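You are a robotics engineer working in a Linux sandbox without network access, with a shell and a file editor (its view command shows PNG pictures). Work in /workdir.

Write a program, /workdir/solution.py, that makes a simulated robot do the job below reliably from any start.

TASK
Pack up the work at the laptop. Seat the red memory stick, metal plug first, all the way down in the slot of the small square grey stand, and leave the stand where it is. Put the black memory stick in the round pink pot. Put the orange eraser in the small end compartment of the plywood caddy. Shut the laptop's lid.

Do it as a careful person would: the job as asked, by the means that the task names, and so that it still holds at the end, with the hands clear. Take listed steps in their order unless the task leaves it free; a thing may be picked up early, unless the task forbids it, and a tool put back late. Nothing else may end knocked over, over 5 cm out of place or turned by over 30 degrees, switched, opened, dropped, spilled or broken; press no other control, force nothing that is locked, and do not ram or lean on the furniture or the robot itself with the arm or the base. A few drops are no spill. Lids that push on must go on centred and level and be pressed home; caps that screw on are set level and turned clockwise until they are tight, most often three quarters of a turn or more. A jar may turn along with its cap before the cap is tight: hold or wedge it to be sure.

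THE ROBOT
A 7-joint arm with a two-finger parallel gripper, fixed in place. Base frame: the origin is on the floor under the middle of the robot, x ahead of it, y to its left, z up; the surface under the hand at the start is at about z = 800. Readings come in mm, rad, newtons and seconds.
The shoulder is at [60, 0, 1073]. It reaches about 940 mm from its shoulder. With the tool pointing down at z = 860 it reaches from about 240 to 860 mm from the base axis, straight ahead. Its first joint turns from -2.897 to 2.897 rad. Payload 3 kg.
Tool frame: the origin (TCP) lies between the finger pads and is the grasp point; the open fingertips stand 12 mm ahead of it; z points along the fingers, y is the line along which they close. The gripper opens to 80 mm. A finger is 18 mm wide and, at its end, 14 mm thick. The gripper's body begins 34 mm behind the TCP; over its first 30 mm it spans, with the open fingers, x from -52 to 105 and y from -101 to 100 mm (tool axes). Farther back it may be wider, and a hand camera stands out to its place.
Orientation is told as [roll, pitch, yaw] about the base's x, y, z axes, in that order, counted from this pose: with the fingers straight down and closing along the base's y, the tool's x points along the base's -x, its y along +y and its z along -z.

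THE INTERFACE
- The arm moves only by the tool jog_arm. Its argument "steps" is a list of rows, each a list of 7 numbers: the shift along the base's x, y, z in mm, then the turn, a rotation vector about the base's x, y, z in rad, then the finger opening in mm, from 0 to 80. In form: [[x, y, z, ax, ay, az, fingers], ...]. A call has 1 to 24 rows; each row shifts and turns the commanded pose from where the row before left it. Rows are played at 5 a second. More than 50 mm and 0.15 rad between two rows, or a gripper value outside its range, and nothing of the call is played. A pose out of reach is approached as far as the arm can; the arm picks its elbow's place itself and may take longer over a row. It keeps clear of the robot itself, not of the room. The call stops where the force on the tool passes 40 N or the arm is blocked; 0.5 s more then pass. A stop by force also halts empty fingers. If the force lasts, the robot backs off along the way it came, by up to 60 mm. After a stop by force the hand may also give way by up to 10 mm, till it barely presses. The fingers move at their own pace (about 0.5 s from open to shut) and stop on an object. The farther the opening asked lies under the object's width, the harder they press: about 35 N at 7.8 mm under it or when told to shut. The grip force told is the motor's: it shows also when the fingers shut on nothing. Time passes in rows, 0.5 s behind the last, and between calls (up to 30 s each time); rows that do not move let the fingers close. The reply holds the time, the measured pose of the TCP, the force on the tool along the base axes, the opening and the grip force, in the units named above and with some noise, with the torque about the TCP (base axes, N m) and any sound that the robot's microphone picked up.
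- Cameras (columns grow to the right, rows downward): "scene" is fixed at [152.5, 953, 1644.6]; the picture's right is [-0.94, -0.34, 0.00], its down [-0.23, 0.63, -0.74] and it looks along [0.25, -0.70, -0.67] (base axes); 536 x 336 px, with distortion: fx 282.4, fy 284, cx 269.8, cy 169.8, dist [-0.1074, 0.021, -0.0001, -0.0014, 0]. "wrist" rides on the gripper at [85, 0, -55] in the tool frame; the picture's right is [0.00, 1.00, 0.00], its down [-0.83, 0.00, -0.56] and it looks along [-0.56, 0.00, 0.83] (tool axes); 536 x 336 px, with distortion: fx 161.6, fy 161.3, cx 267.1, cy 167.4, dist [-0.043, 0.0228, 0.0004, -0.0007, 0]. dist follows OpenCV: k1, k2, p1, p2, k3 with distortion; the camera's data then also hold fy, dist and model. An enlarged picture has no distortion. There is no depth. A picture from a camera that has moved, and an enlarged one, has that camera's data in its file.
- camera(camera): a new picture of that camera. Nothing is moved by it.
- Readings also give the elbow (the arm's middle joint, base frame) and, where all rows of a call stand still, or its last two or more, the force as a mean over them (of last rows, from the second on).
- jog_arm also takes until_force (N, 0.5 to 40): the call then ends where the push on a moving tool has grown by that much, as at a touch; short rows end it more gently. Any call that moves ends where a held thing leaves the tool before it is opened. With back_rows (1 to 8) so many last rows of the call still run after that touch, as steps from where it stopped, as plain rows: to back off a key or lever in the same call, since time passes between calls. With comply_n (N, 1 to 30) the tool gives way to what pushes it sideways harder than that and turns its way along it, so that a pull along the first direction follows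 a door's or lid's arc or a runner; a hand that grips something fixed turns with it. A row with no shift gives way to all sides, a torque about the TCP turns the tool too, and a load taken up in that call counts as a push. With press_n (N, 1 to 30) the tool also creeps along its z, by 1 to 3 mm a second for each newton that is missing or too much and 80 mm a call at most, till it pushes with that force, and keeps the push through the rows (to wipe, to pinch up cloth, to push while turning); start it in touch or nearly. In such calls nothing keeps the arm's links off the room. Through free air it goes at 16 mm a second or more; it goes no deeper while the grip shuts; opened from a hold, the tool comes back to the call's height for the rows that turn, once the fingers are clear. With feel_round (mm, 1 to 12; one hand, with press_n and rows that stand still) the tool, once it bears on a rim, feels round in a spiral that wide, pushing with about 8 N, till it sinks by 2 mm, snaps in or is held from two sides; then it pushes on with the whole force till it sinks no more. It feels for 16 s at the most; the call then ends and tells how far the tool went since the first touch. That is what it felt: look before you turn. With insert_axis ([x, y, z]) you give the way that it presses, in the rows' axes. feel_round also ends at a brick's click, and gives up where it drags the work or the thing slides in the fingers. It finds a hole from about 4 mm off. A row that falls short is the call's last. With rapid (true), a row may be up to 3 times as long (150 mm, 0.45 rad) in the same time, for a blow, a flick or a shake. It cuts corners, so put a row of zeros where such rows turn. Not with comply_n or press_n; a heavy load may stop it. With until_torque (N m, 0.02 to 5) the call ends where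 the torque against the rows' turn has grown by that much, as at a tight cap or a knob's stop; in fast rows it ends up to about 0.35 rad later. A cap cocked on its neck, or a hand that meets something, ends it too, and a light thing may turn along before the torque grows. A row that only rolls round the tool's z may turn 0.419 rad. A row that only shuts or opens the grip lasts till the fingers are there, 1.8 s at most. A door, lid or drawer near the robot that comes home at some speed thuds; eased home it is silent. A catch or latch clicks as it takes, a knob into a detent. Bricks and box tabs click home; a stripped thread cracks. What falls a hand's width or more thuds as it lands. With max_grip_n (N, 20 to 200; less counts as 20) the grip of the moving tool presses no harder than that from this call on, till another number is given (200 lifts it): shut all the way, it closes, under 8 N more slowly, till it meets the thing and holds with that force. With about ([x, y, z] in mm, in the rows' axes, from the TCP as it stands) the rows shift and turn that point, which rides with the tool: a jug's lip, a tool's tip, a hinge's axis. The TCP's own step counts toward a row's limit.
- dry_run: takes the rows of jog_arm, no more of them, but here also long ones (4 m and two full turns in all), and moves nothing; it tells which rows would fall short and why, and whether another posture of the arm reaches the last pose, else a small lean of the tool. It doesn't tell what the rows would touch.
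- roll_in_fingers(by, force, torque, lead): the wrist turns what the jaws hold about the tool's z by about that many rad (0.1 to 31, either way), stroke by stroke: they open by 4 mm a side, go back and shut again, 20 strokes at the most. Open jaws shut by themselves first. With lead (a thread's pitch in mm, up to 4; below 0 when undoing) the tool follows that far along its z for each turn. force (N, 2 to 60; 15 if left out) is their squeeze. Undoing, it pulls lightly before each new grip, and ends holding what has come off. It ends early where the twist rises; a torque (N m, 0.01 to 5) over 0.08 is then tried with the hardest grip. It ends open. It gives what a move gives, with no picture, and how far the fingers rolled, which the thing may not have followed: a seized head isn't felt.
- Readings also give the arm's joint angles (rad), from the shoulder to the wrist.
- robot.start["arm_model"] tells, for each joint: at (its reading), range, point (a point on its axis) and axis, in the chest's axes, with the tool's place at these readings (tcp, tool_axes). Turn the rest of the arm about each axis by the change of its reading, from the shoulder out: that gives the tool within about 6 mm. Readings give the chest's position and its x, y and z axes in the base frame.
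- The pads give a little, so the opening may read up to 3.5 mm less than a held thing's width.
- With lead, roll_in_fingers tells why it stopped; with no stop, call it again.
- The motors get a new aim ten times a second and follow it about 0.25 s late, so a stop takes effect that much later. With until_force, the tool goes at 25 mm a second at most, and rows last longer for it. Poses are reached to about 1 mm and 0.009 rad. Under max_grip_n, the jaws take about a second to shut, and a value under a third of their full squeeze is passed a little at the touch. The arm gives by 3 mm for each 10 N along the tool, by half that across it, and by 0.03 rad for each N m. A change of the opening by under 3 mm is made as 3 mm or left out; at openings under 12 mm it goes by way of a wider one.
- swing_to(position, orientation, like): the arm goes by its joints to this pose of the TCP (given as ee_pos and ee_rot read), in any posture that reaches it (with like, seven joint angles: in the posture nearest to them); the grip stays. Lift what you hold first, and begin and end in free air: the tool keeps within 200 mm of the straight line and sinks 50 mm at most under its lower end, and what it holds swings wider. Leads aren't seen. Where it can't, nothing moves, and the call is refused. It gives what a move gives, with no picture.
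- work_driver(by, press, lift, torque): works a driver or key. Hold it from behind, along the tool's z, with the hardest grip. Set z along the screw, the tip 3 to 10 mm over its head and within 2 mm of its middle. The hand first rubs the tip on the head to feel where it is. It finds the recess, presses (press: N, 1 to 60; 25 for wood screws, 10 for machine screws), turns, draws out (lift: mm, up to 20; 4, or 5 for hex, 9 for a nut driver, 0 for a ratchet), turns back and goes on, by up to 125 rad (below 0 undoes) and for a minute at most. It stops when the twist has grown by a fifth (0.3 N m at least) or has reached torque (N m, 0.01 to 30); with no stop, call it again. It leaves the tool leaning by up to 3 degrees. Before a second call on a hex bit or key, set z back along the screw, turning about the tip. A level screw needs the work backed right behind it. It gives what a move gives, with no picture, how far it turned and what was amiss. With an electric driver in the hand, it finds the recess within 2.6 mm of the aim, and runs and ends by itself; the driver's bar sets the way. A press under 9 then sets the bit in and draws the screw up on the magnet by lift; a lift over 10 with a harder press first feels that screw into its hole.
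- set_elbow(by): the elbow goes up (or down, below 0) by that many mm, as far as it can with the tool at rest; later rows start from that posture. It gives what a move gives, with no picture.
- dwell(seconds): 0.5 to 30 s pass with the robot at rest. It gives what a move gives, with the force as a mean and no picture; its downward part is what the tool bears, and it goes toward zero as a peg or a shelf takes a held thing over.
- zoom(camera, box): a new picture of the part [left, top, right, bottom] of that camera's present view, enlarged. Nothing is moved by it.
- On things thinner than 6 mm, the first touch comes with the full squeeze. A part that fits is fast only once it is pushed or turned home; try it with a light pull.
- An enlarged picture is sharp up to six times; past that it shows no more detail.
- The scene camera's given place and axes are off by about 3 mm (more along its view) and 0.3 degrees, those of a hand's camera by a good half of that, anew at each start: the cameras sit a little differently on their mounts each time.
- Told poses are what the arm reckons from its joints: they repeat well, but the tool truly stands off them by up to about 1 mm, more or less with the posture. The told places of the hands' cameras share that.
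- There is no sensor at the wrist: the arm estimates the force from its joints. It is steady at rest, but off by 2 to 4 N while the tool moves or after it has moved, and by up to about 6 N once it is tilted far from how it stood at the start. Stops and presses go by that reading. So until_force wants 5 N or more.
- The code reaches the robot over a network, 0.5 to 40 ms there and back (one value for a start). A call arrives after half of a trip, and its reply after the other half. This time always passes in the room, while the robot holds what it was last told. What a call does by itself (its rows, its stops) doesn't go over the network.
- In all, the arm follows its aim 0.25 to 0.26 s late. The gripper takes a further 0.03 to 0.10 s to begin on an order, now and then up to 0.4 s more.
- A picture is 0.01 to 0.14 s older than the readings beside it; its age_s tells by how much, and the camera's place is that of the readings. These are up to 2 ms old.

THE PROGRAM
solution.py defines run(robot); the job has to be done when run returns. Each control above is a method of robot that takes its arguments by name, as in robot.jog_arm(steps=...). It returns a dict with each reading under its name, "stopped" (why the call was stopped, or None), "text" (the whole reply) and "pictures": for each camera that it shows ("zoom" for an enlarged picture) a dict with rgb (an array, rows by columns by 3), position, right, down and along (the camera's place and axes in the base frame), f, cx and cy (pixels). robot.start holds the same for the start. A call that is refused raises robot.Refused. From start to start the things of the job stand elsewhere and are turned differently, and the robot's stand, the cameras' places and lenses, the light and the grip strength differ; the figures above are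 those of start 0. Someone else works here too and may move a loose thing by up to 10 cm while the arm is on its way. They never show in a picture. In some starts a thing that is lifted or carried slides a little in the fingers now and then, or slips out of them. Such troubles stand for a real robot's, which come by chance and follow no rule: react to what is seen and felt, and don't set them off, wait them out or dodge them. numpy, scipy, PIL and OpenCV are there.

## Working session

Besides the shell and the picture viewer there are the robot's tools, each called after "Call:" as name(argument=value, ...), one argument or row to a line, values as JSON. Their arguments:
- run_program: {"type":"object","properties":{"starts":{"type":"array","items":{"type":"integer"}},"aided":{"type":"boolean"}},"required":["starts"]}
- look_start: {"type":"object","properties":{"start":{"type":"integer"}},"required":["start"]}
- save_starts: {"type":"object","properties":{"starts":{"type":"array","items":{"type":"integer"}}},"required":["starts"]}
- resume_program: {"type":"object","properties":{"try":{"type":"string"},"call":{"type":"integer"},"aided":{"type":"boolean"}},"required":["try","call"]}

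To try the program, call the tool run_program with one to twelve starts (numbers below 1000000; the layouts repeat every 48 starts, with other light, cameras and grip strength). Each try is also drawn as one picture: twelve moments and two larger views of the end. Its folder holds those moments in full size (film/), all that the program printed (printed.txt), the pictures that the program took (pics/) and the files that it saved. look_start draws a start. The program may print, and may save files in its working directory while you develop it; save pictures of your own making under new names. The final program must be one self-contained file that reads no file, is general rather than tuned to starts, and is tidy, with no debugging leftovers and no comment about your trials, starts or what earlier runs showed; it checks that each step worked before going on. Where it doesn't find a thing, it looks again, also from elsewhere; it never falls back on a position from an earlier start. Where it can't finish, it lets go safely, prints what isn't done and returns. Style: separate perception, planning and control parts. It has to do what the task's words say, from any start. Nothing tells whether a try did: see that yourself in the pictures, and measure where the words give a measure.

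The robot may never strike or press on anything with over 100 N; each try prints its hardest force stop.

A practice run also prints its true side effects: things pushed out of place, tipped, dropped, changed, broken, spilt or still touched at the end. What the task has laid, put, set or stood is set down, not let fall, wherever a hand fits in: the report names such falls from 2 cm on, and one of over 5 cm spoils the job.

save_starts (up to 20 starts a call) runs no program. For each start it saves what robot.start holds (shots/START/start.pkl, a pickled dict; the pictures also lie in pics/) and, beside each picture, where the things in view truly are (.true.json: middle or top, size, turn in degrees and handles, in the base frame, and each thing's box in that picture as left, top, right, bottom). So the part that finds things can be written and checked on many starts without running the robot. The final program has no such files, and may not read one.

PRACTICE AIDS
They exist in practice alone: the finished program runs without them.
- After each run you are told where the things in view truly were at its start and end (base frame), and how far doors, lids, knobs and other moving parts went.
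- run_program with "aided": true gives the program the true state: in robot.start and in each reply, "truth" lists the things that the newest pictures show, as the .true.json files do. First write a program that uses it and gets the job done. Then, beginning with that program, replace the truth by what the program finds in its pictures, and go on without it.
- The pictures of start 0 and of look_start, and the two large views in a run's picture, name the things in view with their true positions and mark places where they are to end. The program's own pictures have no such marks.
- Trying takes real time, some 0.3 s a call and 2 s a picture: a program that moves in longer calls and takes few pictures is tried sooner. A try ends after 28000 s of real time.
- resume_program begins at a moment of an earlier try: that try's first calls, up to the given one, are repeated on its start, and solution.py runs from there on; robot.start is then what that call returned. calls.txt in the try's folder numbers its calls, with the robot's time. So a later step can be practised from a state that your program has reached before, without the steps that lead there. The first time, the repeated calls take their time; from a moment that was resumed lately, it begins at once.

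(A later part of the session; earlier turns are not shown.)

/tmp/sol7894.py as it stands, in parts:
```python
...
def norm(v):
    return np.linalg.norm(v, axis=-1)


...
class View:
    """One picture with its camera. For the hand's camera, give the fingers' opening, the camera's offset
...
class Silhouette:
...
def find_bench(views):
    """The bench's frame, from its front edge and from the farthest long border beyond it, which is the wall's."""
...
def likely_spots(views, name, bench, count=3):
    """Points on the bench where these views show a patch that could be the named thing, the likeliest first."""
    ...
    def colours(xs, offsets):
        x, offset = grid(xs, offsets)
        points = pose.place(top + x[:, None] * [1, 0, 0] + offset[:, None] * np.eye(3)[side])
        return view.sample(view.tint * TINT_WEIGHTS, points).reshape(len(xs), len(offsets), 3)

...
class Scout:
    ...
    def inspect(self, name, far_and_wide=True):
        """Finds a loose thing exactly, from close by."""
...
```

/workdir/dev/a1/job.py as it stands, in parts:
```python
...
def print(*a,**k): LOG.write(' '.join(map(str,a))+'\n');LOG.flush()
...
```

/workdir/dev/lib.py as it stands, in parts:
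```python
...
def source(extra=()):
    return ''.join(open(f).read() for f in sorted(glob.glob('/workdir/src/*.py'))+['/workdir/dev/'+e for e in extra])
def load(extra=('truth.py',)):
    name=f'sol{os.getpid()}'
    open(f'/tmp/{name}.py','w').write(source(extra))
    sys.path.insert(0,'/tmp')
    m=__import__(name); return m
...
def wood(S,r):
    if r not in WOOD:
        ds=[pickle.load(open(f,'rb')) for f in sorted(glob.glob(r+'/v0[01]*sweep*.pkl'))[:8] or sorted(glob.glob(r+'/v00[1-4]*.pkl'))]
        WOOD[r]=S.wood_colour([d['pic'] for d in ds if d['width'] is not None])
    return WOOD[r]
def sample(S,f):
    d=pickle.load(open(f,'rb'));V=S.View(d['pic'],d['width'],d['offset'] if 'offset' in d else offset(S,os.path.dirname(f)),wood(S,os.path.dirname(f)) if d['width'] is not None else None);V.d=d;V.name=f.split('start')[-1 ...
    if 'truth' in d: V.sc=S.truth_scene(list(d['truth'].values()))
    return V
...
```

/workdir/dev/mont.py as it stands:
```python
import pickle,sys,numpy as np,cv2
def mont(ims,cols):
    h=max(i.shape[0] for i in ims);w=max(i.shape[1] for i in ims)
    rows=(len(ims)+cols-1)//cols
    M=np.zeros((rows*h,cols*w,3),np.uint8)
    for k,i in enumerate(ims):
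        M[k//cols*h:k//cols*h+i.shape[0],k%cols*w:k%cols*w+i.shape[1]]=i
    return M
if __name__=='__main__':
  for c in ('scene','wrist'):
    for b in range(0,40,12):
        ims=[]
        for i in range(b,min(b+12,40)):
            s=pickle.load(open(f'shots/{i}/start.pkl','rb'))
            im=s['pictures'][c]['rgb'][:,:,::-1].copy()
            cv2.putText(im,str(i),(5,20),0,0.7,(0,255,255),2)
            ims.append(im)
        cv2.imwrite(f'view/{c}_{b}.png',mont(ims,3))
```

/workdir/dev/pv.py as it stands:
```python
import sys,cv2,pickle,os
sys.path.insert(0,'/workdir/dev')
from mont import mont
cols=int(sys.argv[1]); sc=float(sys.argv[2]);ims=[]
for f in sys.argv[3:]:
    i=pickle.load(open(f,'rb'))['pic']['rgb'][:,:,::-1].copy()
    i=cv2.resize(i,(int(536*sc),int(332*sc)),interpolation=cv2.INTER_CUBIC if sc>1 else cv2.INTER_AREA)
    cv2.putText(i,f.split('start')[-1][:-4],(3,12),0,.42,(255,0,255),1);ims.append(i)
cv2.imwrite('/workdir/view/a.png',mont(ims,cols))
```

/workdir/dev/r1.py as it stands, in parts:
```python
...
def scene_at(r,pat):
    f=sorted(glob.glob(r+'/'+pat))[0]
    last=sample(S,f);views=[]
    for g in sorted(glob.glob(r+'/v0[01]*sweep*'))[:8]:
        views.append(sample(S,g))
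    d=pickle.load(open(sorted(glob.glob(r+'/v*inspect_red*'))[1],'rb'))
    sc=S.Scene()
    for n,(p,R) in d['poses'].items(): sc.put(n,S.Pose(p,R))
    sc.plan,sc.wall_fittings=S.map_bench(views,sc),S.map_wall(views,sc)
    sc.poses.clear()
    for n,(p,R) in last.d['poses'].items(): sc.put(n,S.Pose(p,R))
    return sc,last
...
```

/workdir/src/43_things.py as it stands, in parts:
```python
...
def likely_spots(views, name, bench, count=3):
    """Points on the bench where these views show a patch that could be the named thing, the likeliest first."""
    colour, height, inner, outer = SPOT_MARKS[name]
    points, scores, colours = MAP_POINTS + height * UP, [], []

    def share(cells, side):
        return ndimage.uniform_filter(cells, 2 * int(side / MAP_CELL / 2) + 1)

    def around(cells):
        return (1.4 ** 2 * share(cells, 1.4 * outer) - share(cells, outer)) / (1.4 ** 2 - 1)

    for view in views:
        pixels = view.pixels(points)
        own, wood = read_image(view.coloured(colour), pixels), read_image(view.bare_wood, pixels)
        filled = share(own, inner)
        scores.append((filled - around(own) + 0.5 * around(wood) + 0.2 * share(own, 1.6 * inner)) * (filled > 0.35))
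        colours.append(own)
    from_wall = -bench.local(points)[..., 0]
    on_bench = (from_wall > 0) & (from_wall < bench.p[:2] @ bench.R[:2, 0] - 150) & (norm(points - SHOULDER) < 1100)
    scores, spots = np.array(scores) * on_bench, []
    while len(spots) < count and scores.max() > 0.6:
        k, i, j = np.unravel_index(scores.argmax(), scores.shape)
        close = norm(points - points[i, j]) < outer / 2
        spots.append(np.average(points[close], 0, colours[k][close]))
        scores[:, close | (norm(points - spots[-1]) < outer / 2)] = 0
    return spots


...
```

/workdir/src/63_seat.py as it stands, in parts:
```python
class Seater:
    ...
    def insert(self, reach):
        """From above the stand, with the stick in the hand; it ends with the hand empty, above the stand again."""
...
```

Call:
run_program(
  starts=[28,34,39,48,49,50,52,53,54,56,58,59],
  aided=true,
)

```text
start 28: the program ran to its end; ended at 289 s after 189 calls; force stops 0; side effects: eraser was let fall 3 cm into its place; picture: runs/032_start28/film.png
truly, at the start (base frame, mm): red memory stick middle [308.0, 181.0, 804.0], turned -45.0 degrees; memory stick stand middle [443.0, 82.0, 808.0], turned 51.0 degrees; memory stick middle [209.0, 252.0, 804.0], turned -45.0 degrees; printed pot middle [110.0, 478.0, 822.0], turned 57.0 degrees; eraser middle [581.0, 236.0, 806.0], turned 37.0 degrees; plywood caddy middle [688.0, 547.0, 833.0], turned -45.0 degrees; laptop lid middle [755.0, 67.0, 919.0], turned to 100.0 degrees (shut 0.0, open 125.0)
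truly, at the end (base frame, mm): red memory stick middle [446.0, 84.0, 830.0], turned -129.0 degrees; memory stick stand middle [445.0, 83.0, 808.0], turned 51.0 degrees; memory stick middle [102.0, 479.0, 822.0], turned -118.0 degrees; printed pot middle [104.0, 478.0, 822.0], turned 59.0 degrees; eraser middle [772.0, 469.0, 810.0], turned -90.0 degrees; plywood caddy middle [688.0, 547.0, 833.0], turned -45.0 degrees; laptop lid middle [665.0, -23.0, 813.0], turned to -0.0 degrees (shut 0.0, open 125.0); laptop middle [665.0, -23.0, 805.0], turned -45.0 degrees
truly, parts that move: laptop lid turns from 0 (shut) to 125 (open) degrees: 100 at the start, -0 to 100 on the way, -0 at the end; pliers handle turns from 0 (shut) to 28 (open) degrees: 0 at the start, 0 to 0 on the way, 0 at the end; spray cleaner trigger turns from 0 (shut) to 20 (open) degrees: -0 at the start, -0 to -0 on the way, -0 at the end
done

start 34: the program ran to its end; ended at 301 s after 202 calls; force stops 0; side effects: none; picture: runs/032_start34/film.png
truly, at the start (base frame, mm): red memory stick middle [379.0, 181.0, 804.0], turned -45.0 degrees; memory stick stand middle [692.0, 243.0, 808.0], turned -5.0 degrees; memory stick middle [280.0, 252.0, 804.0], turned -45.0 degrees; printed pot middle [228.0, 414.0, 822.0], turned -52.0 degrees; eraser middle [564.0, 118.0, 806.0], turned 37.0 degrees; plywood caddy middle [733.0, 510.0, 833.0], turned 149.0 degrees; laptop lid middle [826.0, 67.0, 919.0], turned to 100.0 degrees (shut 0.0, open 125.0)
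truly, at the end (base frame, mm): red memory stick middle [694.0, 245.0, 830.0], turned -5.0 degrees; memory stick stand middle [693.0, 245.0, 808.0], turned -5.0 degrees; memory stick middle [220.0, 406.0, 829.0], turned -33.0 degrees; printed pot middle [227.0, 414.0, 822.0], turned -52.0 degrees; eraser middle [634.0, 566.0, 810.0], turned -30.0 degrees; plywood caddy middle [733.0, 510.0, 833.0], turned 149.0 degrees; laptop lid middle [736.0, -23.0, 813.0], turned to -0.0 degrees (shut 0.0, open 125.0); laptop middle [736.0, -23.0, 805.0], turned -45.0 degrees
truly, parts that move: laptop lid turns from 0 (shut) to 125 (open) degrees: 100 at the start, -0 to 100 on the way, -0 at the end; pliers handle turns from 0 (shut) to 28 (open) degrees: 0 at the start, 0 to 0 on the way, 0 at the end
done

start 39: the program ran to its end; ended at 289 s after 191 calls; force stops 0; side effects: none; picture: runs/032_start39/film.png
truly, at the start (base frame, mm): red memory stick middle [379.0, 181.0, 804.0], turned -45.0 degrees; memory stick stand middle [406.0, 69.0, 808.0], turned -45.0 degrees; memory stick middle [280.0, 252.0, 804.0], turned -45.0 degrees; printed pot middle [213.0, 291.0, 822.0], turned -180.0 degrees; eraser middle [584.0, 208.0, 806.0], turned 19.0 degrees; plywood caddy middle [774.0, 489.0, 833.0], turned 135.0 degrees; laptop lid middle [826.0, 67.0, 919.0], turned to 100.0 degrees (shut 0.0, open 125.0)
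truly, at the end (base frame, mm): red memory stick middle [414.0, 69.0, 830.0], turned 135.0 degrees; memory stick stand middle [414.0, 69.0, 808.0], turned -46.0 degrees; memory stick middle [210.0, 280.0, 827.0], turned -10.0 degrees; printed pot middle [212.0, 286.0, 822.0], turned 180.0 degrees; eraser middle [695.0, 572.0, 824.0], turned 153.0 degrees; plywood caddy middle [774.0, 489.0, 833.0], turned 135.0 degrees; laptop lid middle [736.0, -23.0, 813.0], turned to -0.0 degrees (shut 0.0, open 125.0)
truly, parts that move: laptop lid turns from 0 (shut) to 125 (open) degrees: 100 at the start, -0 to 100 on the way, -0 at the end; pliers handle turns from 0 (shut) to 28 (open) degrees: 0 at the start, 0 to 0 on the way, 0 at the end; spray cleaner trigger turns from 0 (shut) to 20 (open) degrees: -0 at the start, -0 to -0 on the way, -0 at the end
done

start 48: the program ran to its end; ended at 226 s after 149 calls; force stops 0; side effects: none; picture: runs/032_start48/film.png
truly, at the start (base frame, mm): red memory stick middle [346.0, 310.0, 804.0], turned -90.0 degrees; memory stick stand middle [351.0, 156.0, 808.0], turned 12.0 degrees; memory stick middle [326.0, 430.0, 804.0], turned -90.0 degrees; printed pot middle [307.0, 589.0, 822.0], turned -47.0 degrees; eraser middle [664.0, 174.0, 806.0], turned 13.0 degrees; plywood caddy middle [838.0, 163.0, 833.0], turned -88.0 degrees; laptop lid middle [581.0, -87.0, 919.0], turned to 100.0 degrees (shut 0.0, open 125.0)
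truly, at the end (base frame, mm): red memory stick middle [352.0, 157.0, 830.0], turned -168.0 degrees; memory stick stand middle [352.0, 156.0, 808.0], turned 12.0 degrees; memory stick middle [302.0, 590.0, 822.0], turned -84.0 degrees; printed pot middle [305.0, 590.0, 822.0], turned -47.0 degrees; eraser middle [824.0, 48.0, 810.0], turned -88.0 degrees; plywood caddy middle [838.0, 163.0, 833.0], turned -88.0 degrees; laptop lid middle [454.0, -87.0, 813.0], turned to -0.0 degrees (shut 0.0, open 125.0); laptop middle [454.0, -87.0, 805.0], turned -90.0 degrees
truly, parts that move: laptop lid turns from 0 (shut) to 125 (open) degrees: 100 at the start, -0 to 100 on the way, -0 at the end; pliers handle turns from 0 (shut) to 28 (open) degrees: 0 at the start, 0 to 0 on the way, 0 at the end
done

start 49: the program ran to its end; ended at 232 s after 151 calls; force stops 0; side effects: none; picture: runs/032_start49/film.png
truly, at the start (base frame, mm): red memory stick middle [238.0, 252.0, 804.0], turned -45.0 degrees; memory stick stand middle [518.0, 274.0, 808.0], turned 126.0 degrees; memory stick middle [139.0, 322.0, 804.0], turned -45.0 degrees; printed pot middle [250.0, 342.0, 822.0], turned -143.0 degrees; eraser middle [539.0, 376.0, 806.0], turned -152.0 degrees; plywood caddy middle [618.0, 618.0, 833.0], turned -45.0 degrees; laptop lid middle [684.0, 138.0, 919.0], turned to 100.0 degrees (shut 0.0, open 125.0)
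truly, at the end (base frame, mm): red memory stick middle [518.0, 271.0, 830.0], turned -55.0 degrees; memory stick stand middle [518.0, 271.0, 808.0], turned 126.0 degrees; memory stick middle [245.0, 331.0, 829.0], turned -28.0 degrees; printed pot middle [249.0, 340.0, 822.0], turned -142.0 degrees; eraser middle [687.0, 526.0, 823.0], turned -71.0 degrees; plywood caddy middle [618.0, 618.0, 833.0], turned -45.0 degrees; laptop lid middle [595.0, 48.0, 813.0], turned to -0.0 degrees (shut 0.0, open 125.0); laptop middle [595.0, 48.0, 805.0], turned -45.0 degrees
truly, parts that move: laptop lid turns from 0 (shut) to 125 (open) degrees: 100 at the start, -0 to 100 on the way, -0 at the end; pliers handle turns from 0 (shut) to 28 (open) degrees: 0 at the start, 0 to 0 on the way, 0 at the end
done

start 50: the program ran to its end; ended at 298 s after 187 calls; force stops 0; side effects: eraser was let fall 3 cm into its place; picture: runs/032_start50/film.png
truly, at the start (base frame, mm): red memory stick middle [308.0, 181.0, 804.0], turned -45.0 degrees; memory stick stand middle [462.0, 178.0, 808.0], turned 170.0 degrees; memory stick middle [209.0, 252.0, 804.0], turned -45.0 degrees; printed pot middle [25.0, 419.0, 822.0], turned 68.0 degrees; eraser middle [596.0, 449.0, 806.0], turned -55.0 degrees; plywood caddy middle [759.0, 470.0, 833.0], turned 134.0 degrees; laptop lid middle [755.0, 67.0, 919.0], turned to 100.0 degrees (shut 0.0, open 125.0); clean print sheet middle [455.0, 391.0, 801.0], turned -45.0 degrees; sponge middle [304.0, 488.0, 816.0]
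truly, at the end (base frame, mm): red memory stick middle [464.0, 179.0, 830.0], turned 169.0 degrees; memory stick stand middle [464.0, 179.0, 808.0], turned 169.0 degrees; printed pot middle [25.0, 415.0, 822.0], turned 67.0 degrees; eraser middle [676.0, 544.0, 810.0], turned 33.0 degrees; plywood caddy middle [759.0, 470.0, 833.0], turned 134.0 degrees; laptop lid middle [665.0, -23.0, 813.0], turned to -0.0 degrees (shut 0.0, open 125.0); laptop middle [665.0, -23.0, 805.0], turned -45.0 degrees
truly, parts that move: laptop lid turns from 0 (shut) to 125 (open) degrees: 100 at the start, -0 to 100 on the way, -0 at the end; pliers handle turns from 0 (shut) to 28 (open) degrees: 0 at the start, 0 to 0 on the way, 0 at the end; spray cleaner trigger turns from 0 (shut) to 20 (open) degrees: -0 at the start, -0 to -0 on the way, -0 at the end
done

start 52: the program ran to its end; ended at 290 s after 184 calls; force stops 0; side effects: none; picture: runs/032_start52/film.png
truly, at the start (base frame, mm): red memory stick middle [308.0, 181.0, 804.0], turned -45.0 degrees; memory stick stand middle [480.0, 134.0, 808.0], turned -167.0 degrees; memory stick middle [209.0, 252.0, 804.0], turned -45.0 degrees; printed pot middle [153.0, 445.0, 822.0], turned -38.0 degrees; eraser middle [721.0, 361.0, 806.0], turned -27.0 degrees; plywood caddy middle [688.0, 547.0, 833.0], turned -45.0 degrees; laptop lid middle [755.0, 67.0, 919.0], turned to 100.0 degrees (shut 0.0, open 125.0)
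truly, at the end (base frame, mm): red memory stick middle [481.0, 135.0, 830.0], turned -167.0 degrees; memory stick stand middle [481.0, 134.0, 808.0], turned -167.0 degrees; memory stick middle [152.0, 438.0, 827.0], turned -140.0 degrees; printed pot middle [151.0, 443.0, 822.0], turned -35.0 degrees; eraser middle [763.0, 460.0, 824.0], turned 113.0 degrees; plywood caddy middle [688.0, 547.0, 833.0], turned -45.0 degrees; laptop lid middle [665.0, -23.0, 813.0], turned to -0.0 degrees (shut 0.0, open 125.0); laptop middle [665.0, -23.0, 805.0], turned -45.0 degrees
truly, parts that move: laptop lid turns from 0 (shut) to 125 (open) degrees: 100 at the start, -0 to 100 on the way, -0 at the end; pliers handle turns from 0 (shut) to 28 (open) degrees: 0 at the start, 0 to 0 on the way, 0 at the end; spray cleaner trigger turns from 0 (shut) to 20 (open) degrees: -0 at the start, -0 to -0 on the way, -0 at the end
done

start 53: the program ran to its end; ended at 261 s after 177 calls; force stops 0; side effects: none; picture: runs/032_start53/film.png
truly, at the start (base frame, mm): red memory stick middle [308.0, 181.0, 804.0], turned -45.0 degrees; memory stick stand middle [328.0, 315.0, 808.0], turned -138.0 degrees; memory stick middle [209.0, 252.0, 804.0], turned -45.0 degrees; printed pot middle [151.0, 492.0, 822.0], turned -121.0 degrees; eraser middle [547.0, 175.0, 806.0], turned 82.0 degrees; plywood caddy middle [688.0, 547.0, 833.0], turned -45.0 degrees; laptop lid middle [755.0, 67.0, 919.0], turned to 100.0 degrees (shut 0.0, open 125.0)
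truly, at the end (base frame, mm): red memory stick middle [331.0, 317.0, 830.0], turned -135.0 degrees; memory stick stand middle [331.0, 317.0, 808.0], turned -135.0 degrees; printed pot middle [149.0, 492.0, 822.0], turned -121.0 degrees; eraser middle [757.0, 454.0, 824.0], turned -67.0 degrees; plywood caddy middle [688.0, 547.0, 833.0], turned -45.0 degrees; laptop lid middle [665.0, -23.0, 813.0], turned to -0.0 degrees (shut 0.0, open 125.0); laptop middle [665.0, -23.0, 805.0], turned -45.0 degrees
truly, parts that move: laptop lid turns from 0 (shut) to 125 (open) degrees: 100 at the start, -0 to 100 on the way, -0 at the end; pliers handle turns from 0 (shut) to 28 (open) degrees: 0 at the start, 0 to 0 on the way, 0 at the end; spray cleaner trigger turns from 0 (shut) to 20 (open) degrees: -0 at the start, -0 to -0 on the way, -0 at the end
done

start 54: the program ran to its end; ended at 274 s after 176 calls; force stops 0; side effects: none; picture: runs/032_start54/film.png
truly, at the start (base frame, mm): red memory stick middle [273.0, 216.0, 804.0], turned -45.0 degrees; memory stick stand middle [589.0, 346.0, 808.0], turned -81.0 degrees; memory stick middle [174.0, 287.0, 804.0], turned -45.0 degrees; printed pot middle [59.0, 588.0, 822.0], turned -85.0 degrees; eraser middle [479.0, 278.0, 806.0], turned -141.0 degrees; plywood caddy middle [680.0, 477.0, 833.0], turned 138.0 degrees; laptop lid middle [720.0, 102.0, 919.0], turned to 100.0 degrees (shut 0.0, open 125.0); clean print sheet middle [419.0, 426.0, 801.0], turned -45.0 degrees; coiled usb lead middle [628.0, 523.0, 866.0], turned -130.0 degrees
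truly, at the end (base frame, mm): red memory stick middle [588.0, 345.0, 830.0], turned -81.0 degrees; memory stick stand middle [588.0, 345.0, 808.0], turned -81.0 degrees; memory stick middle [53.0, 590.0, 822.0], turned -127.0 degrees; printed pot middle [56.0, 589.0, 822.0], turned -83.0 degrees; eraser middle [590.0, 546.0, 810.0], turned 178.0 degrees; plywood caddy middle [680.0, 477.0, 833.0], turned 138.0 degrees; laptop lid middle [630.0, 13.0, 813.0], turned to -0.0 degrees (shut 0.0, open 125.0); laptop middle [630.0, 13.0, 805.0], turned -45.0 degrees
truly, parts that move: laptop lid turns from 0 (shut) to 125 (open) degrees: 100 at the start, -0 to 100 on the way, -0 at the end; pliers handle turns from 0 (shut) to 28 (open) degrees: 0 at the start, 0 to 0 on the way, 0 at the end; spray cleaner trigger turns from 0 (shut) to 20 (open) degrees: -0 at the start, -0 to -0 on the way, -0 at the end
done

start 56: the program ran to its end; ended at 240 s after 169 calls; force stops 1, the hardest at 40 N; side effects: none; picture: runs/032_start56/film.png
truly, at the start (base frame, mm): red memory stick middle [238.0, 322.0, 804.0], turned -45.0 degrees; memory stick stand middle [291.0, 247.0, 808.0], turned 134.0 degrees; memory stick middle [139.0, 393.0, 804.0], turned -45.0 degrees; printed pot middle [75.0, 618.0, 822.0], turned 14.0 degrees; eraser middle [614.0, 491.0, 806.0], turned -5.0 degrees; plywood caddy middle [618.0, 688.0, 833.0], turned -45.0 degrees; laptop lid middle [684.0, 209.0, 919.0], turned to 100.0 degrees (shut 0.0, open 125.0); laptop middle [595.0, 119.0, 805.0], turned -45.0 degrees
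truly, at the end (base frame, mm): red memory stick middle [292.0, 248.0, 830.0], turned 134.0 degrees; memory stick stand middle [292.0, 247.0, 808.0], turned 134.0 degrees; memory stick middle [86.0, 617.0, 829.0], turned 64.0 degrees; printed pot middle [77.0, 618.0, 822.0], turned 14.0 degrees; eraser middle [710.0, 620.0, 810.0], turned -95.0 degrees; plywood caddy middle [618.0, 688.0, 833.0], turned -45.0 degrees; laptop lid middle [595.0, 119.0, 813.0], turned to -0.0 degrees (shut 0.0, open 125.0); laptop middle [595.0, 119.0, 805.0], turned -45.0 degrees
truly, parts that move: laptop lid turns from 0 (shut) to 125 (open) degrees: 100 at the start, -0 to 100 on the way, -0 at the end; pliers handle turns from 0 (shut) to 28 (open) degrees: 0 at the start, 0 to 0 on the way, 0 at the end; spray cleaner trigger turns from 0 (shut) to 20 (open) degrees: -0 at the start, -0 to -0 on the way, -0 at the end
done

start 58: the program ran to its end; ended at 353 s after 243 calls; force stops 0; side effects: none; picture: runs/032_start58/film.png
truly, at the start (base frame, mm): red memory stick middle [379.0, 181.0, 804.0], turned -45.0 degrees; memory stick stand middle [423.0, 13.0, 808.0], turned -80.0 degrees; memory stick middle [280.0, 252.0, 804.0], turned -45.0 degrees; printed pot middle [228.0, 334.0, 822.0], turned -138.0 degrees; eraser middle [689.0, 315.0, 806.0], turned -153.0 degrees; plywood caddy middle [730.0, 494.0, 833.0], turned -43.0 degrees; laptop lid middle [826.0, 67.0, 919.0], turned to 100.0 degrees (shut 0.0, open 125.0)
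truly, at the end (base frame, mm): red memory stick middle [424.0, 13.0, 830.0], turned 100.0 degrees; memory stick stand middle [424.0, 13.0, 808.0], turned -80.0 degrees; memory stick middle [223.0, 335.0, 822.0], turned -83.0 degrees; printed pot middle [225.0, 336.0, 822.0], turned -137.0 degrees; eraser middle [834.0, 420.0, 837.0], turned -2.0 degrees; plywood caddy middle [730.0, 494.0, 833.0], turned -43.0 degrees; laptop lid middle [736.0, -23.0, 813.0], turned to -0.0 degrees (shut 0.0, open 125.0)
truly, parts that move: laptop lid turns from 0 (shut) to 125 (open) degrees: 100 at the start, -0 to 100 on the way, -0 at the end; pliers handle turns from 0 (shut) to 28 (open) degrees: 0 at the start, 0 to 0 on the way, 0 at the end; spray cleaner trigger turns from 0 (shut) to 20 (open) degrees: -0 at the start, -0 to -0 on the way, -0 at the end; bench scale tare button slides from 0 (shut) to 2 (open) mm: -0 at the start, -0 to -0 on the way, -0 at the end
done

start 59: the program ran to its end; ended at 368 s after 207 calls; force stops 0; side effects: eraser was let fall 4 cm into its place; picture: runs/032_start59/film.png
truly, at the start (base frame, mm): red memory stick middle [346.0, 10.0, 804.0], turned -90.0 degrees; memory stick stand middle [293.0, -173.0, 808.0], turned -77.0 degrees; memory stick middle [326.0, 130.0, 804.0], turned -90.0 degrees; printed pot middle [329.0, 424.0, 822.0], turned -108.0 degrees; eraser middle [518.0, -167.0, 806.0], turned 131.0 degrees; plywood caddy middle [789.0, -199.0, 833.0], turned -2.0 degrees; laptop lid middle [581.0, -386.0, 919.0], turned to 100.0 degrees (shut 0.0, open 125.0); laptop middle [454.0, -386.0, 805.0], turned -90.0 degrees
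truly, at the end (base frame, mm): red memory stick middle [295.0, -174.0, 830.0], turned -77.0 degrees; memory stick stand middle [295.0, -174.0, 808.0], turned -78.0 degrees; memory stick middle [329.0, 420.0, 822.0], turned 3.0 degrees; printed pot middle [329.0, 422.0, 822.0], turned -107.0 degrees; eraser middle [904.0, -183.0, 810.0], turned 177.0 degrees; plywood caddy middle [789.0, -199.0, 833.0], turned -2.0 degrees; laptop lid middle [454.0, -386.0, 813.0], turned to -0.0 degrees (shut 0.0, open 125.0); laptop middle [454.0, -386.0, 805.0], turned -90.0 degrees
truly, parts that move: laptop lid turns from 0 (shut) to 125 (open) degrees: 100 at the start, -0 to 100 on the way, -0 at the end; pliers handle turns from 0 (shut) to 28 (open) degrees: 0 at the start, 0 to 0 on the way, 0 at the end; spray cleaner trigger turns from 0 (shut) to 20 (open) degrees: -0 at the start, -0 to -0 on the way, -0 at the end
done
```

```bash
cd /workdir && python3 dev/sum.py 032 30 | cut -c1-130
```

```text
== 032_start28 tries 1 [289|189] END [] cpu 32.49
   [127|93] plan_black_into_pot cost 3+9 gaps 30 47 mid z 47
   [185|128] STOP swing_to the held thing left the tool; the commanded pose is now the measured one [-0.5, 2.0, -2.5] [0.51, 0.95,
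   [185|128] put_eraser NOWAY the eraser slipped out of the fingers 
   [191|133] v036_inspect_eraser NONE
   [192|136] plan_eraser_into_caddy NOWAY the hand has no room
   [192|136] plan_relocation cost 3+2 gaps 29 23 mid z 6
== 032_start34 tries 1 [301|202] END [] cpu 27.19
   [102|75] STOP jog_arm stopped in row 3: the held thing left the tool; the commanded pose is now the measured one [0.6, -0.4, 1.
   [102|75] seat_red_stick NOWAY the red stick slipped out of the fingers 
   [103|77] v024_inspect_red NONE
   [105|80] v026_inspect_red err [2.1, -3.1, 0.0] -89.7
   [173|125] pushed 7.0 None
   [179|129] v033_depth_seen_ 6.2
   [181|132] v034_depth_seen_ 6.2
   [259|181] touch at [1.05, 0.7, 7.42]
== 032_start39 tries 4 [289|191] END [] cpu 32.81
   [159|118] plan_black_into_pot NOWAY the hand has no room
   [159|118] plan_relocation cost 2+1 gaps 13 16 mid z 4
== 032_start48 tries 1 [226|149] END [] cpu 22.67
== 032_start49 tries 1 [232|151] END [] cpu 23.43
== 032_start50 tries 1 [298|187] END [] cpu 37.93
   [139|99] plan_black_into_pot cost 3+9 gaps 30 47 mid z 47
   [187|128] plan_eraser_into_caddy NOWAY the hand has no room
   [187|128] plan_relocation cost 3+2 gaps 9 46 mid z 6
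== 032_start52 tries 1 [290|184] END [] cpu 29.57
   [144|99] plan_black_into_pot cost 3+9 gaps 30 47 mid z 47
   [183|125] plan_eraser_into_caddy NOWAY the hand has no room
   [183|125] plan_relocation cost 5+3 gaps 20 11 mid z 6
== 032_start53 tries 2 [261|177] END [] cpu 30.79
   [138|103] plan_black_into_pot cost 3+9 gaps 31 47 mid z 47
   [186|132] MOVED eraser [547.0, 175.0, 806.0] [489.0, 152.0, 806.0]
   [188|134] v035_confirms_eraser DOUBT
   [188|134] put_eraser NOWAY the eraser has been moved 
   [196|140] v037_inspect_eraser NONE
== 032_start54 tries 1 [274|176] END [] cpu 26.53
   [56|45] plan_red_upright NOWAY the hand has no room
   [56|45] plan_relocation cost 2+1 gaps 45 41 mid z 4
   [164|115] plan_black_into_pot cost 3+9 gaps 31 55 mid z 47
== 032_start56 tries 1 [240|169] END [] cpu 24.94
   [73|58] STOP swing_to the held thing left the tool; the commanded pose is now the measured one [-1.7, -0.4, -1.5] [1.23, 0.01, 
   [73|58] heard thud
   [73|58] seat_red_stick NOWAY the red stick slipped out of the fingers 
   [77|61] v021_inspect_red NONE
   [78|64] v023_inspect_red err [4.5, -2.8, 0.0] 179.6
   [237|166] STOP jog_arm stopped in row 15: the force on the tool passed its limit at 40 N (the readings are from after the stop)
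== 032_start58 tries 1 [353|242] END [] cpu 45.34
   [44|38] v015_inspect_stand NONE
   [46|41] v017_inspect_stand NONE
   [47|43] v018_inspect_stand NONE
   [49|45] v019_inspect_stand NONE
   [51|48] v021_inspect_stand NONE
   [57|50] v022_inspect_stand NONE
   [63|54] v023_inspect_stand NONE
   [63|55] MOVED failed print [-206.0, 1054.0, 815.0] [-176.0, 1025.0, 815.0]
   [63|55] MOVED failed print [-176.0, 1025.0, 815.0] [-206.0, 1054.0, 815.0]
   [65|56] MOVED failed print [-206.0, 1054.0, 815.0] [-176.0, 1025.0, 815.0]
   [65|56] MOVED failed print [-176.0, 1025.0, 815.0] [-206.0, 1054.0, 815.0]
   [65|57] MOVED failed print [-206.0, 1054.0, 815.0] [-176.0, 1025.0, 815.0]
   [65|57] MOVED failed print [-176.0, 1025.0, 815.0] [-206.0, 1054.0, 815.0]
   [65|57] v025_inspect_stand NONE
   [66|58] MOVED failed print [-206.0, 1054.0, 815.0] [-176.0, 1025.0, 815.0]
   [66|58] MOVED failed print [-176.0, 1025.0, 815.0] [-206.0, 1054.0, 815.0]
   [68|59] MOVED failed print [-206.0, 1054.0, 815.0] [-176.0, 1025.0, 815.0]
   [68|59] MOVED failed print [-176.0, 1025.0, 815.0] [-206.0, 1054.0, 815.0]
   [68|60] MOVED failed print [-206.0, 1054.0, 815.0] [-176.0, 1025.0, 815.0]
   [68|60] MOVED failed print [-176.0, 1025.0, 815.0] [-206.0, 1054.0, 815.0]
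   [68|60] v026_inspect_stand NONE
   [130|97] v033_inspect_stand NONE
   [134|101] v035_inspect_stand NONE
   [135|103] v036_inspect_stand NONE
   [137|105] v037_inspect_stand NONE
   [139|108] v039_inspect_stand NONE
   [141|110] v040_inspect_stand NONE
   [149|115] v041_inspect_stand NONE
   [149|116] MOVED failed print [-206.0, 1054.0, 815.0] [-176.0, 1025.0, 815.0]
   [149|116] MOVED failed print [-176.0, 1025.0, 815.0] [-206.0, 1054.0, 815.0]
   ... 45
== 032_start59 tries 1 [368|205] END [] cpu 63.52
   [56|42] plan_red_upright NOWAY the hand has no room
   [56|42] plan_relocation cost 2+1 gaps 35 35 mid z 4
   [165|113] REFUSED swing_to [2.27, -0.21, -1.4, 2.84, 2.04, -0.41, -1.24] [1.68, -0.0, -0.9, 2.53, 1.78, 0.26, -0.59] [429.21, 3
   [180|116] put_black_stick NOWAY the arm didn't get through 
   [180|116] REFUSED swing_to [2.41, -0.27, -1.59, 2.48, 1.83, 0.03, -0.77] [1.76, -0.03, -1.0, 2.47, 1.23, 0.26, -1.29] [464.95, 
   [246|151] plan_eraser_into_caddy cost 1+22 gaps 16 4 mid z 53
   [246|151] plan_relocation cost 0+1 gaps 29 34 mid z 6
   [288|172] plan_eraser_into_caddy cost 2+24 gaps 36 4 mid z 55
```

```bash
cd /workdir && grep -v "failed print" runs/032_start58/log.txt | cut -c1-120 | sed -n 1,60p; grep REFUSED runs/03*/log.txt runs/029*/log.txt | cut -c1-520; python3 dev/pv.py 3 0.85 $(ls runs/032_start58/v*inspect_stand*.pkl | head -18)
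```

```text
[0|3] bench (np.float64(45.1), 996)
[19|23] bench (np.float64(44.9), 998)
[28|26] v012_inspect_laptop_ err [1.9, 1.3, 0.0] -0.0 lid 99.0
[32|29] v013_inspect_caddy err [-1.7, 1.6, 0.0] -0.7
[38|34] v014_inspect_pot err [0.2, 2.0, 0.0] 0.0
[44|38] v015_inspect_stand NONE
[46|41] v017_inspect_stand NONE
[47|43] v018_inspect_stand NONE
[49|45] v019_inspect_stand NONE
[51|48] v021_inspect_stand NONE
[57|50] v022_inspect_stand NONE
[63|54] v023_inspect_stand NONE
[65|57] v025_inspect_stand NONE
[68|60] v026_inspect_stand NONE
[75|64] v027_inspect_eraser err [0.9, 0.2, 0.0] -0.2
[82|68] v028_inspect_black err [0.7, 2.1, 0.0] 0.2
[85|70] v029_inspect_red err [0.7, 1.8, 0.0] 0.2
[89|72] v030_inspect_red err [0.7, 2.0, 0.0] 0.4
[89|72] plan_red_upright cost 2+2 gaps 12 13 mid z 25
[114|86] let go red stick [0.2, 0.26, -1.37]
[121|91] v032_inspect_red err [0.7, 1.1, 0.0] -0.2
[130|97] v033_inspect_stand NONE
[134|101] v035_inspect_stand NONE
[135|103] v036_inspect_stand NONE
[137|105] v037_inspect_stand NONE
[139|108] v039_inspect_stand NONE
[141|110] v040_inspect_stand NONE
[149|115] v041_inspect_stand NONE
[151|118] v043_inspect_stand NONE
[153|120] v044_inspect_stand NONE
[185|147] v053_inspect_stand NONE
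[190|150] v054_inspect_stand NONE
[195|153] v055_inspect_stand NONE
[201|157] v056_inspect_stand err [0.1, 1.1, -0.0] -0.2
[201|157] plan_red_into_stand cost 0+0 gaps 55 55 mid z 29
[220|170] v059_lean_in_ [1.24, -8.08] -0.15 z 857.0 lag [0.3, -0.06]
[230|177] lean_in [1, -1, 0] sank 5.3
[230|177] entered 5.3 lag [-0.19, 0.09]
[233|178] heard snap
[233|178] pushed 11.0 None
[233|178] let go red stick [2.27, 0.34, 1.0]
[239|182] v060_depth_seen_ 11.2
[239|182] seat_red_stick DONE
[241|184] v061_inspect_pot err [0.7, 1.7, 0.0] 0.0
[244|186] v062_inspect_black err [0.6, 2.0, 0.0] 0.4
[244|186] plan_black_into_pot cost 6+7 gaps 7 27 mid z 43
[259|195] REFUSED swing_to [-0.38, 0.1, 1.58, 2.68, 2.02, -0.46, -2.21] [-0.1, 0.04, 1.22, 2.65, 1.82, -0.02, -1.49] [31
[280|203] let go black stick [-0.35, 0.29, 0.34]
[288|208] put_black_stick DONE
[293|211] v066_inspect_caddy err [-1.1, 2.1, 0.0] -0.1
[295|213] v067_inspect_eraser err [0.7, 1.2, 0.0] 0.3
[295|213] plan_eraser_into_caddy cost 2+12 gaps 16 8 mid z 39
[321|227] STOP swing_to the held thing left the tool; the commanded pose is now the measured one [0.3, -0.3, -0.1] [0.55
[321|227] heard thud
[321|227] put_eraser NOWAY the eraser slipped out of the fingers 
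[325|230] put_eraser DONE
[328|233] v070_inspect_laptop_ err [1.9, -0.4, 0.0] 0.0 lid 100.0
[353|242] v071_inspect_laptop_ err [2.8, 1.6, 0.0] 0.0 lid 0.0
[353|242] shut_lid DONE
[353|242] END [] cpu 45.34
runs/031_start36/log.txt:[69|50] REFUSED swing_to [-0.48, -0.09, 1.48, 2.73, 2.54, -0.01, -2.32] [-0.46, 0.01, 1.23, 2.66, 2.16, 0.29, -1.62] [378.17, 281.94, 881.01] the robot refused to move (it found no way there; nothing moved)
runs/032_start58/log.txt:[259|195] REFUSED swing_to [-0.38, 0.1, 1.58, 2.68, 2.02, -0.46, -2.21] [-0.1, 0.04, 1.22, 2.65, 1.82, -0.02, -1.49] [313.14, 333.6, 888.13] the robot refused to move (it found no way there; nothing moved)
runs/032_start59/log.txt:[165|113] REFUSED swing_to [2.27, -0.21, -1.4, 2.84, 2.04, -0.41, -1.24] [1.68, -0.0, -0.9, 2.53, 1.78, 0.26, -0.59] [429.21, 328.2, 936.94] the robot refused to move (it found no way there; nothing moved)
runs/032_start59/log.txt:[180|116] REFUSED swing_to [2.41, -0.27, -1.59, 2.48, 1.83, 0.03, -0.77] [1.76, -0.03, -1.0, 2.47, 1.23, 0.26, -1.29] [464.95, 349.01, 978.73] the robot refused to move (it found no way there; nothing moved)
runs/029_start11/log.txt:[161|112] REFUSED swing_to [2.28, -0.21, -1.42, 2.83, 2.04, -0.41, -1.25] [2.04, 0.02, -1.14, 2.49, 1.26, 0.15, -1.15] [428.33, 377.02, 965.74] the robot refused to move (it found no way there; nothing moved)
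runs/029_start9/log.txt:[143|101] REFUSED swing_to [2.12, -0.14, -0.96, 2.83, 2.33, -0.27, -1.99] [1.88, -0.13, -0.77, 2.69, 1.95, 0.14, -1.37] [279.23, 357.68, 910.16] the robot refused to move (it found no way there; nothing moved)
```

View /workdir/view/a.png

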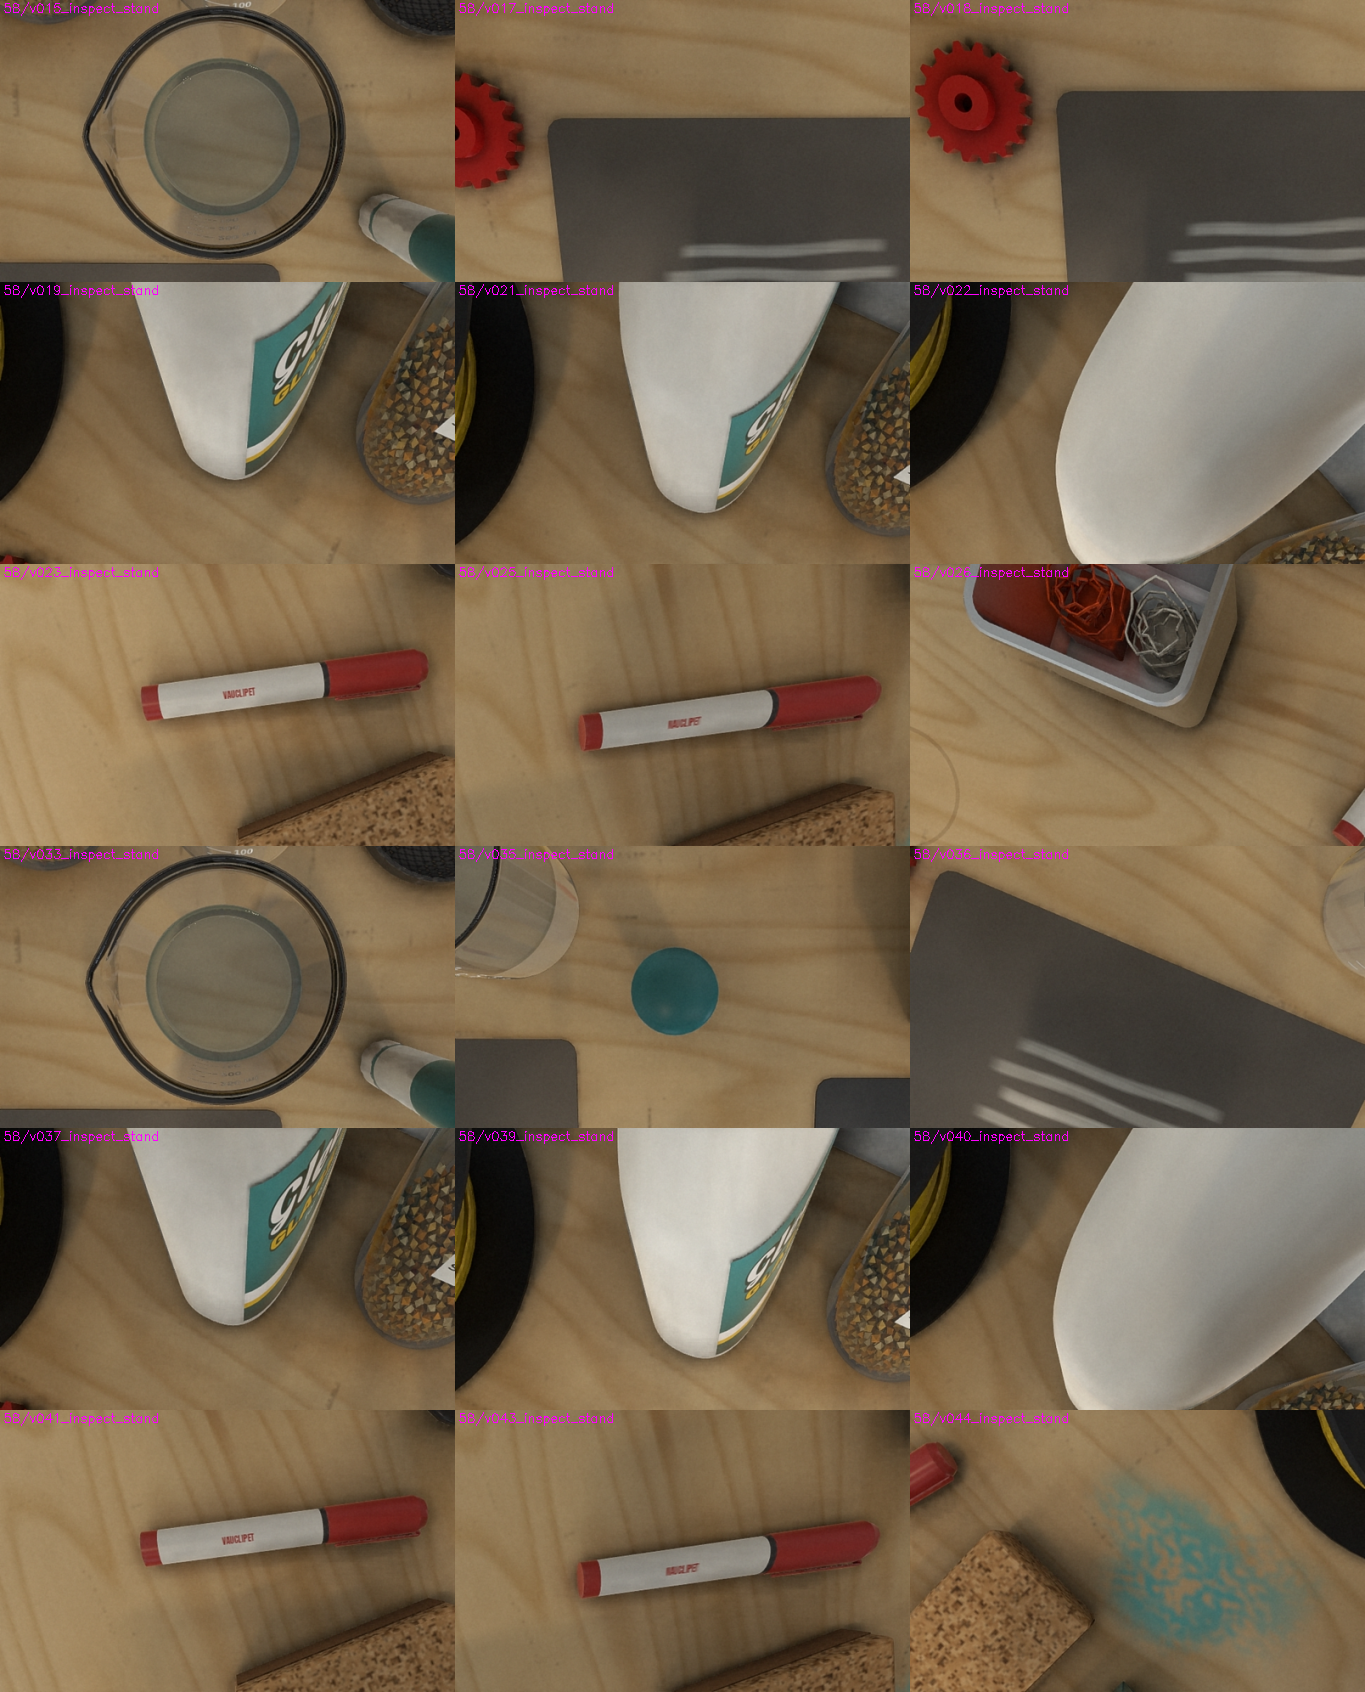

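```bash
cd /workdir && cat > dev/r4.py <<'EOF'
import sys;sys.path.insert(0,'/workdir/dev')
from lib import *
import numpy as np,cv2,inspect
np.set_printoptions(suppress=True,precision=2,linewidth=200)
S=load();rad=np.radians
src=inspect.getsource(S.likely_spots).replace('spots.append(np.average(points[close], 0, colours[k][close]))','spots.append(np.average(points[close], 0, colours[k][close]));SC.append(scores.max())')
S.SC=[];exec(src,S.__dict__)
runs=sorted(glob.glob('/workdir/runs/029*')+glob.glob('/workdir/runs/03[1-9]*')+glob.glob('/workdir/runs/023*'))
for r in runs[int(sys.argv[1])::2]:
    fs=sorted(glob.glob(r+'/v0[01]*sweep*'))[:8]
    if len(fs)<8: continue
    ref=sample(S,sorted(glob.glob(r+'/v*inspect_red*'))[0])
    if not hasattr(ref,'sc'): continue
    views=[S.View(d['pic'],d['width'],ref.d['offset'],wood(S,r)) for d in (pickle.load(open(f,'rb')) for f in fs)]
    bench=S.find_bench(views);o=r[14:]+' '
    for n in S.SPOT_MARKS:
        S.SC.clear();sp=S.likely_spots(views,n,bench,5);t=ref.sc.poses[n].p
        e=[S.norm((s-t)[:2]) for s in sp];k=[i for i,x in enumerate(e) if x<(90 if n=='caddy' else 30)]
        if not k: o+=f'{n}: MISSING | ';continue
        k=k[0];m=S.SC[k]-max([s for i,s in enumerate(S.SC) if i!=k and e[i]>100]+[0.6])
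        o+=f'{n[:5]} {S.SC[k]:.2f} {m:+.2f} e{e[k]:.0f}{" #"+str(k) if k else ""} | '
    print(o,flush=True)
EOF
export OMP_NUM_THREADS=1 OPENBLAS_NUM_THREADS=1; (python3 dev/r4.py 0 > /tmp/a.txt 2>&1 &); python3 dev/r4.py 1 > /tmp/b.txt 2>&1; sleep 8; sort /tmp/a.txt /tmp/b.txt
```

```text
                 ~~~~~~~~~~~~~~~~~~~~~~~~~~~~~~~~~~~~~~^^^
    ref=sample(S,sorted(glob.glob(r+'/v*inspect_red*'))[0])
  File "/workdir/dev/r4.py", line 12, in <module>
023_start16 red s 1.61 +0.85 e3 | black 1.59 +0.30 e1 | erase 1.63 +1.03 e2 | pot 1.66 +1.06 e3 | stand 1.54 +0.37 e2 | caddy 1.31 +0.52 e23 | 
023_start17 red s 1.60 +0.41 e3 | black 1.59 +0.29 e3 | erase 1.52 +0.92 e6 | pot 1.61 +1.01 e2 | stand 1.58 +0.34 e5 | caddy 1.33 +0.20 e25 | 
023_start18 red s 1.60 +0.38 e3 | black 1.61 +0.30 e4 | erase 1.60 +1.00 e3 | pot 1.47 +0.87 e0 | stand 1.50 +0.37 e1 | caddy 1.32 +0.19 e15 | 
023_start19 red s 1.62 +0.35 e2 | black 1.55 +0.24 e1 | erase 1.65 +1.05 e3 | pot 1.67 +1.07 e4 | stand 1.39 +0.12 e3 | caddy 1.31 +0.10 e24 | 
023_start20 red s 1.61 +0.44 e3 | black 1.54 +0.22 e3 | erase 1.67 +1.07 e4 | pot 1.69 +1.09 e1 | stand 1.54 +0.30 e1 | caddy 1.31 +0.17 e11 | 
023_start21 red s 1.62 +0.22 e1 | black 1.61 +0.27 e2 | erase 1.64 +1.04 e2 | pot 1.52 +0.92 e3 | stand 1.54 +0.21 e1 | caddy 1.32 +0.20 e29 | 
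023_start22 red s 1.59 +0.37 e3 | black 1.42 +0.10 e4 | erase 1.28 +0.68 e4 | pot 1.68 +1.08 e4 | stand 1.56 +0.44 e4 | caddy 1.32 +0.20 e23 | 
023_start23 red s 1.61 +0.18 e2 | black 1.59 +0.27 e2 | erase 1.65 +1.05 e7 | pot 1.59 +0.99 e2 | stand 1.49 +0.25 e3 | caddy 1.32 +0.20 e22 | 
023_start24 red s 1.63 +0.35 e2 | black 1.62 +0.36 e3 | erase 1.66 +1.06 e3 | pot 1.70 +1.10 e1 | stand 1.50 +0.27 e1 | caddy 1.30 +0.12 e19 | 
023_start6 red s 1.62 +0.16 e1 | black 1.59 +0.29 e2 | erase 1.55 +0.95 e3 | pot 1.56 +0.96 e3 | stand 1.58 +0.31 e4 | caddy 1.28 +0.12 e51 | 
029_start12 red s 1.62 +0.33 e4 | black 1.58 +0.28 e4 | erase 1.66 +1.06 e4 | pot 1.54 +0.94 e4 | stand 1.23 +0.07 e5 | caddy 1.33 +0.21 e23 | 
029_start15 red s 1.61 +0.24 e2 | black 1.59 +0.25 e1 | erase 1.66 +1.06 e7 | pot 1.51 +0.91 e1 | stand 1.36 +0.05 e2 | caddy 1.30 +0.21 e28 | 
029_start22 red s 1.59 +0.31 e3 | black 1.52 +0.20 e5 | erase 1.43 +0.83 e4 | pot 1.68 +1.08 e4 | stand 1.57 +0.44 e1 | caddy 1.33 +0.21 e22 | 
029_start25 red s 1.62 +0.33 e2 | black 1.47 +0.19 e2 | erase 1.67 +1.07 e4 | pot 1.55 +0.95 e2 | stand 1.50 +0.25 e4 | caddy 1.29 +0.09 e14 | 
029_start3 red s 1.62 +0.16 e1 | black 1.61 +0.29 e0 | erase 1.65 +1.05 e5 | pot 1.59 +0.99 e2 | stand 1.28 -0.06 e3 #1 | caddy 1.32 +0.14 e27 | 
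029_start9 red s 1.61 +0.24 e0 | black 1.62 +0.33 e1 | erase 1.64 +1.04 e2 | pot 1.67 +1.07 e2 | stand 1.55 +0.17 e2 | caddy 1.31 +0.23 e72 | 
031_start28 red s 1.62 +0.24 e3 | black 1.62 +0.33 e3 | erase 1.62 +1.02 e5 | pot 1.67 +1.07 e5 | stand 1.50 +0.13 e4 | caddy 1.33 +0.21 e47 | 
031_start30 red s 1.61 +0.22 e3 | black 1.61 +0.23 e2 | erase 1.62 +1.02 e11 | pot 1.52 +0.92 e1 | stand 1.39 +0.06 e2 | caddy 1.31 +0.27 e35 | 
031_start32 red s 1.61 +0.20 e3 | black 1.61 +0.32 e1 | erase 1.64 +1.04 e2 | pot 1.58 +0.98 e1 | stand 1.53 +0.17 e2 | caddy 1.29 +0.12 e31 | 
031_start34 red s 1.62 +0.21 e1 | black 1.62 +0.30 e1 | erase 1.66 +1.06 e1 | pot 1.67 +1.07 e2 | stand 1.57 +0.27 e4 | caddy 1.30 +0.20 e60 | 
031_start36 red s 1.61 +0.16 e3 | black 1.57 +0.29 e3 | erase 1.66 +1.06 e4 | pot 1.67 +1.07 e3 | stand 1.50 +0.16 e2 | caddy 1.26 +0.08 e20 | 
031_start38 red s 1.61 +1.01 e4 | black 1.57 +0.23 e4 | erase 1.58 +0.98 e4 | pot 1.51 +0.91 e1 | stand 1.32 +0.12 e1 | caddy 1.28 +0.68 e24 | 
032_start34 red s 1.61 +0.21 e2 | black 1.62 +0.28 e2 | erase 1.65 +1.05 e1 | pot 1.68 +1.08 e2 | stand 1.58 +0.25 e5 | caddy 1.29 +0.19 e61 | 
032_start48 red s 1.61 +0.90 e1 | black 1.61 +0.23 e2 | erase 1.61 +1.01 e2 | pot 1.68 +1.08 e3 | stand 1.58 +0.40 e1 | caddy 1.26 +0.59 e21 | 
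032_start50 red s 1.61 +0.19 e0 | black 1.60 +0.33 e0 | erase 1.61 +1.01 e4 | pot 1.64 +1.04 e1 | stand 1.58 +0.31 e2 | caddy 1.34 +0.20 e37 | 
032_start53 red s 1.61 +0.26 e1 | black 1.61 +0.28 e1 | erase 1.65 +1.05 e2 | pot 1.57 +0.97 e2 | stand 1.37 +0.19 e3 | caddy 1.31 +0.22 e39 | 
032_start56 red s 1.62 +0.36 e2 | black 1.61 +0.34 e1 | erase 1.66 +1.06 e7 | pot 1.62 +1.02 e2 | stand 1.53 +0.34 e3 | caddy 1.31 +0.10 e31 | 
032_start59 red s 1.62 +0.25 e1 | black 1.62 +0.29 e0 | erase 1.66 +1.06 e3 | pot 1.67 +1.07 e2 | stand 1.55 +0.15 e2 | caddy 1.26 +0.23 e7 | 
IndexError: list index out of range
Traceback (most recent call last):
```

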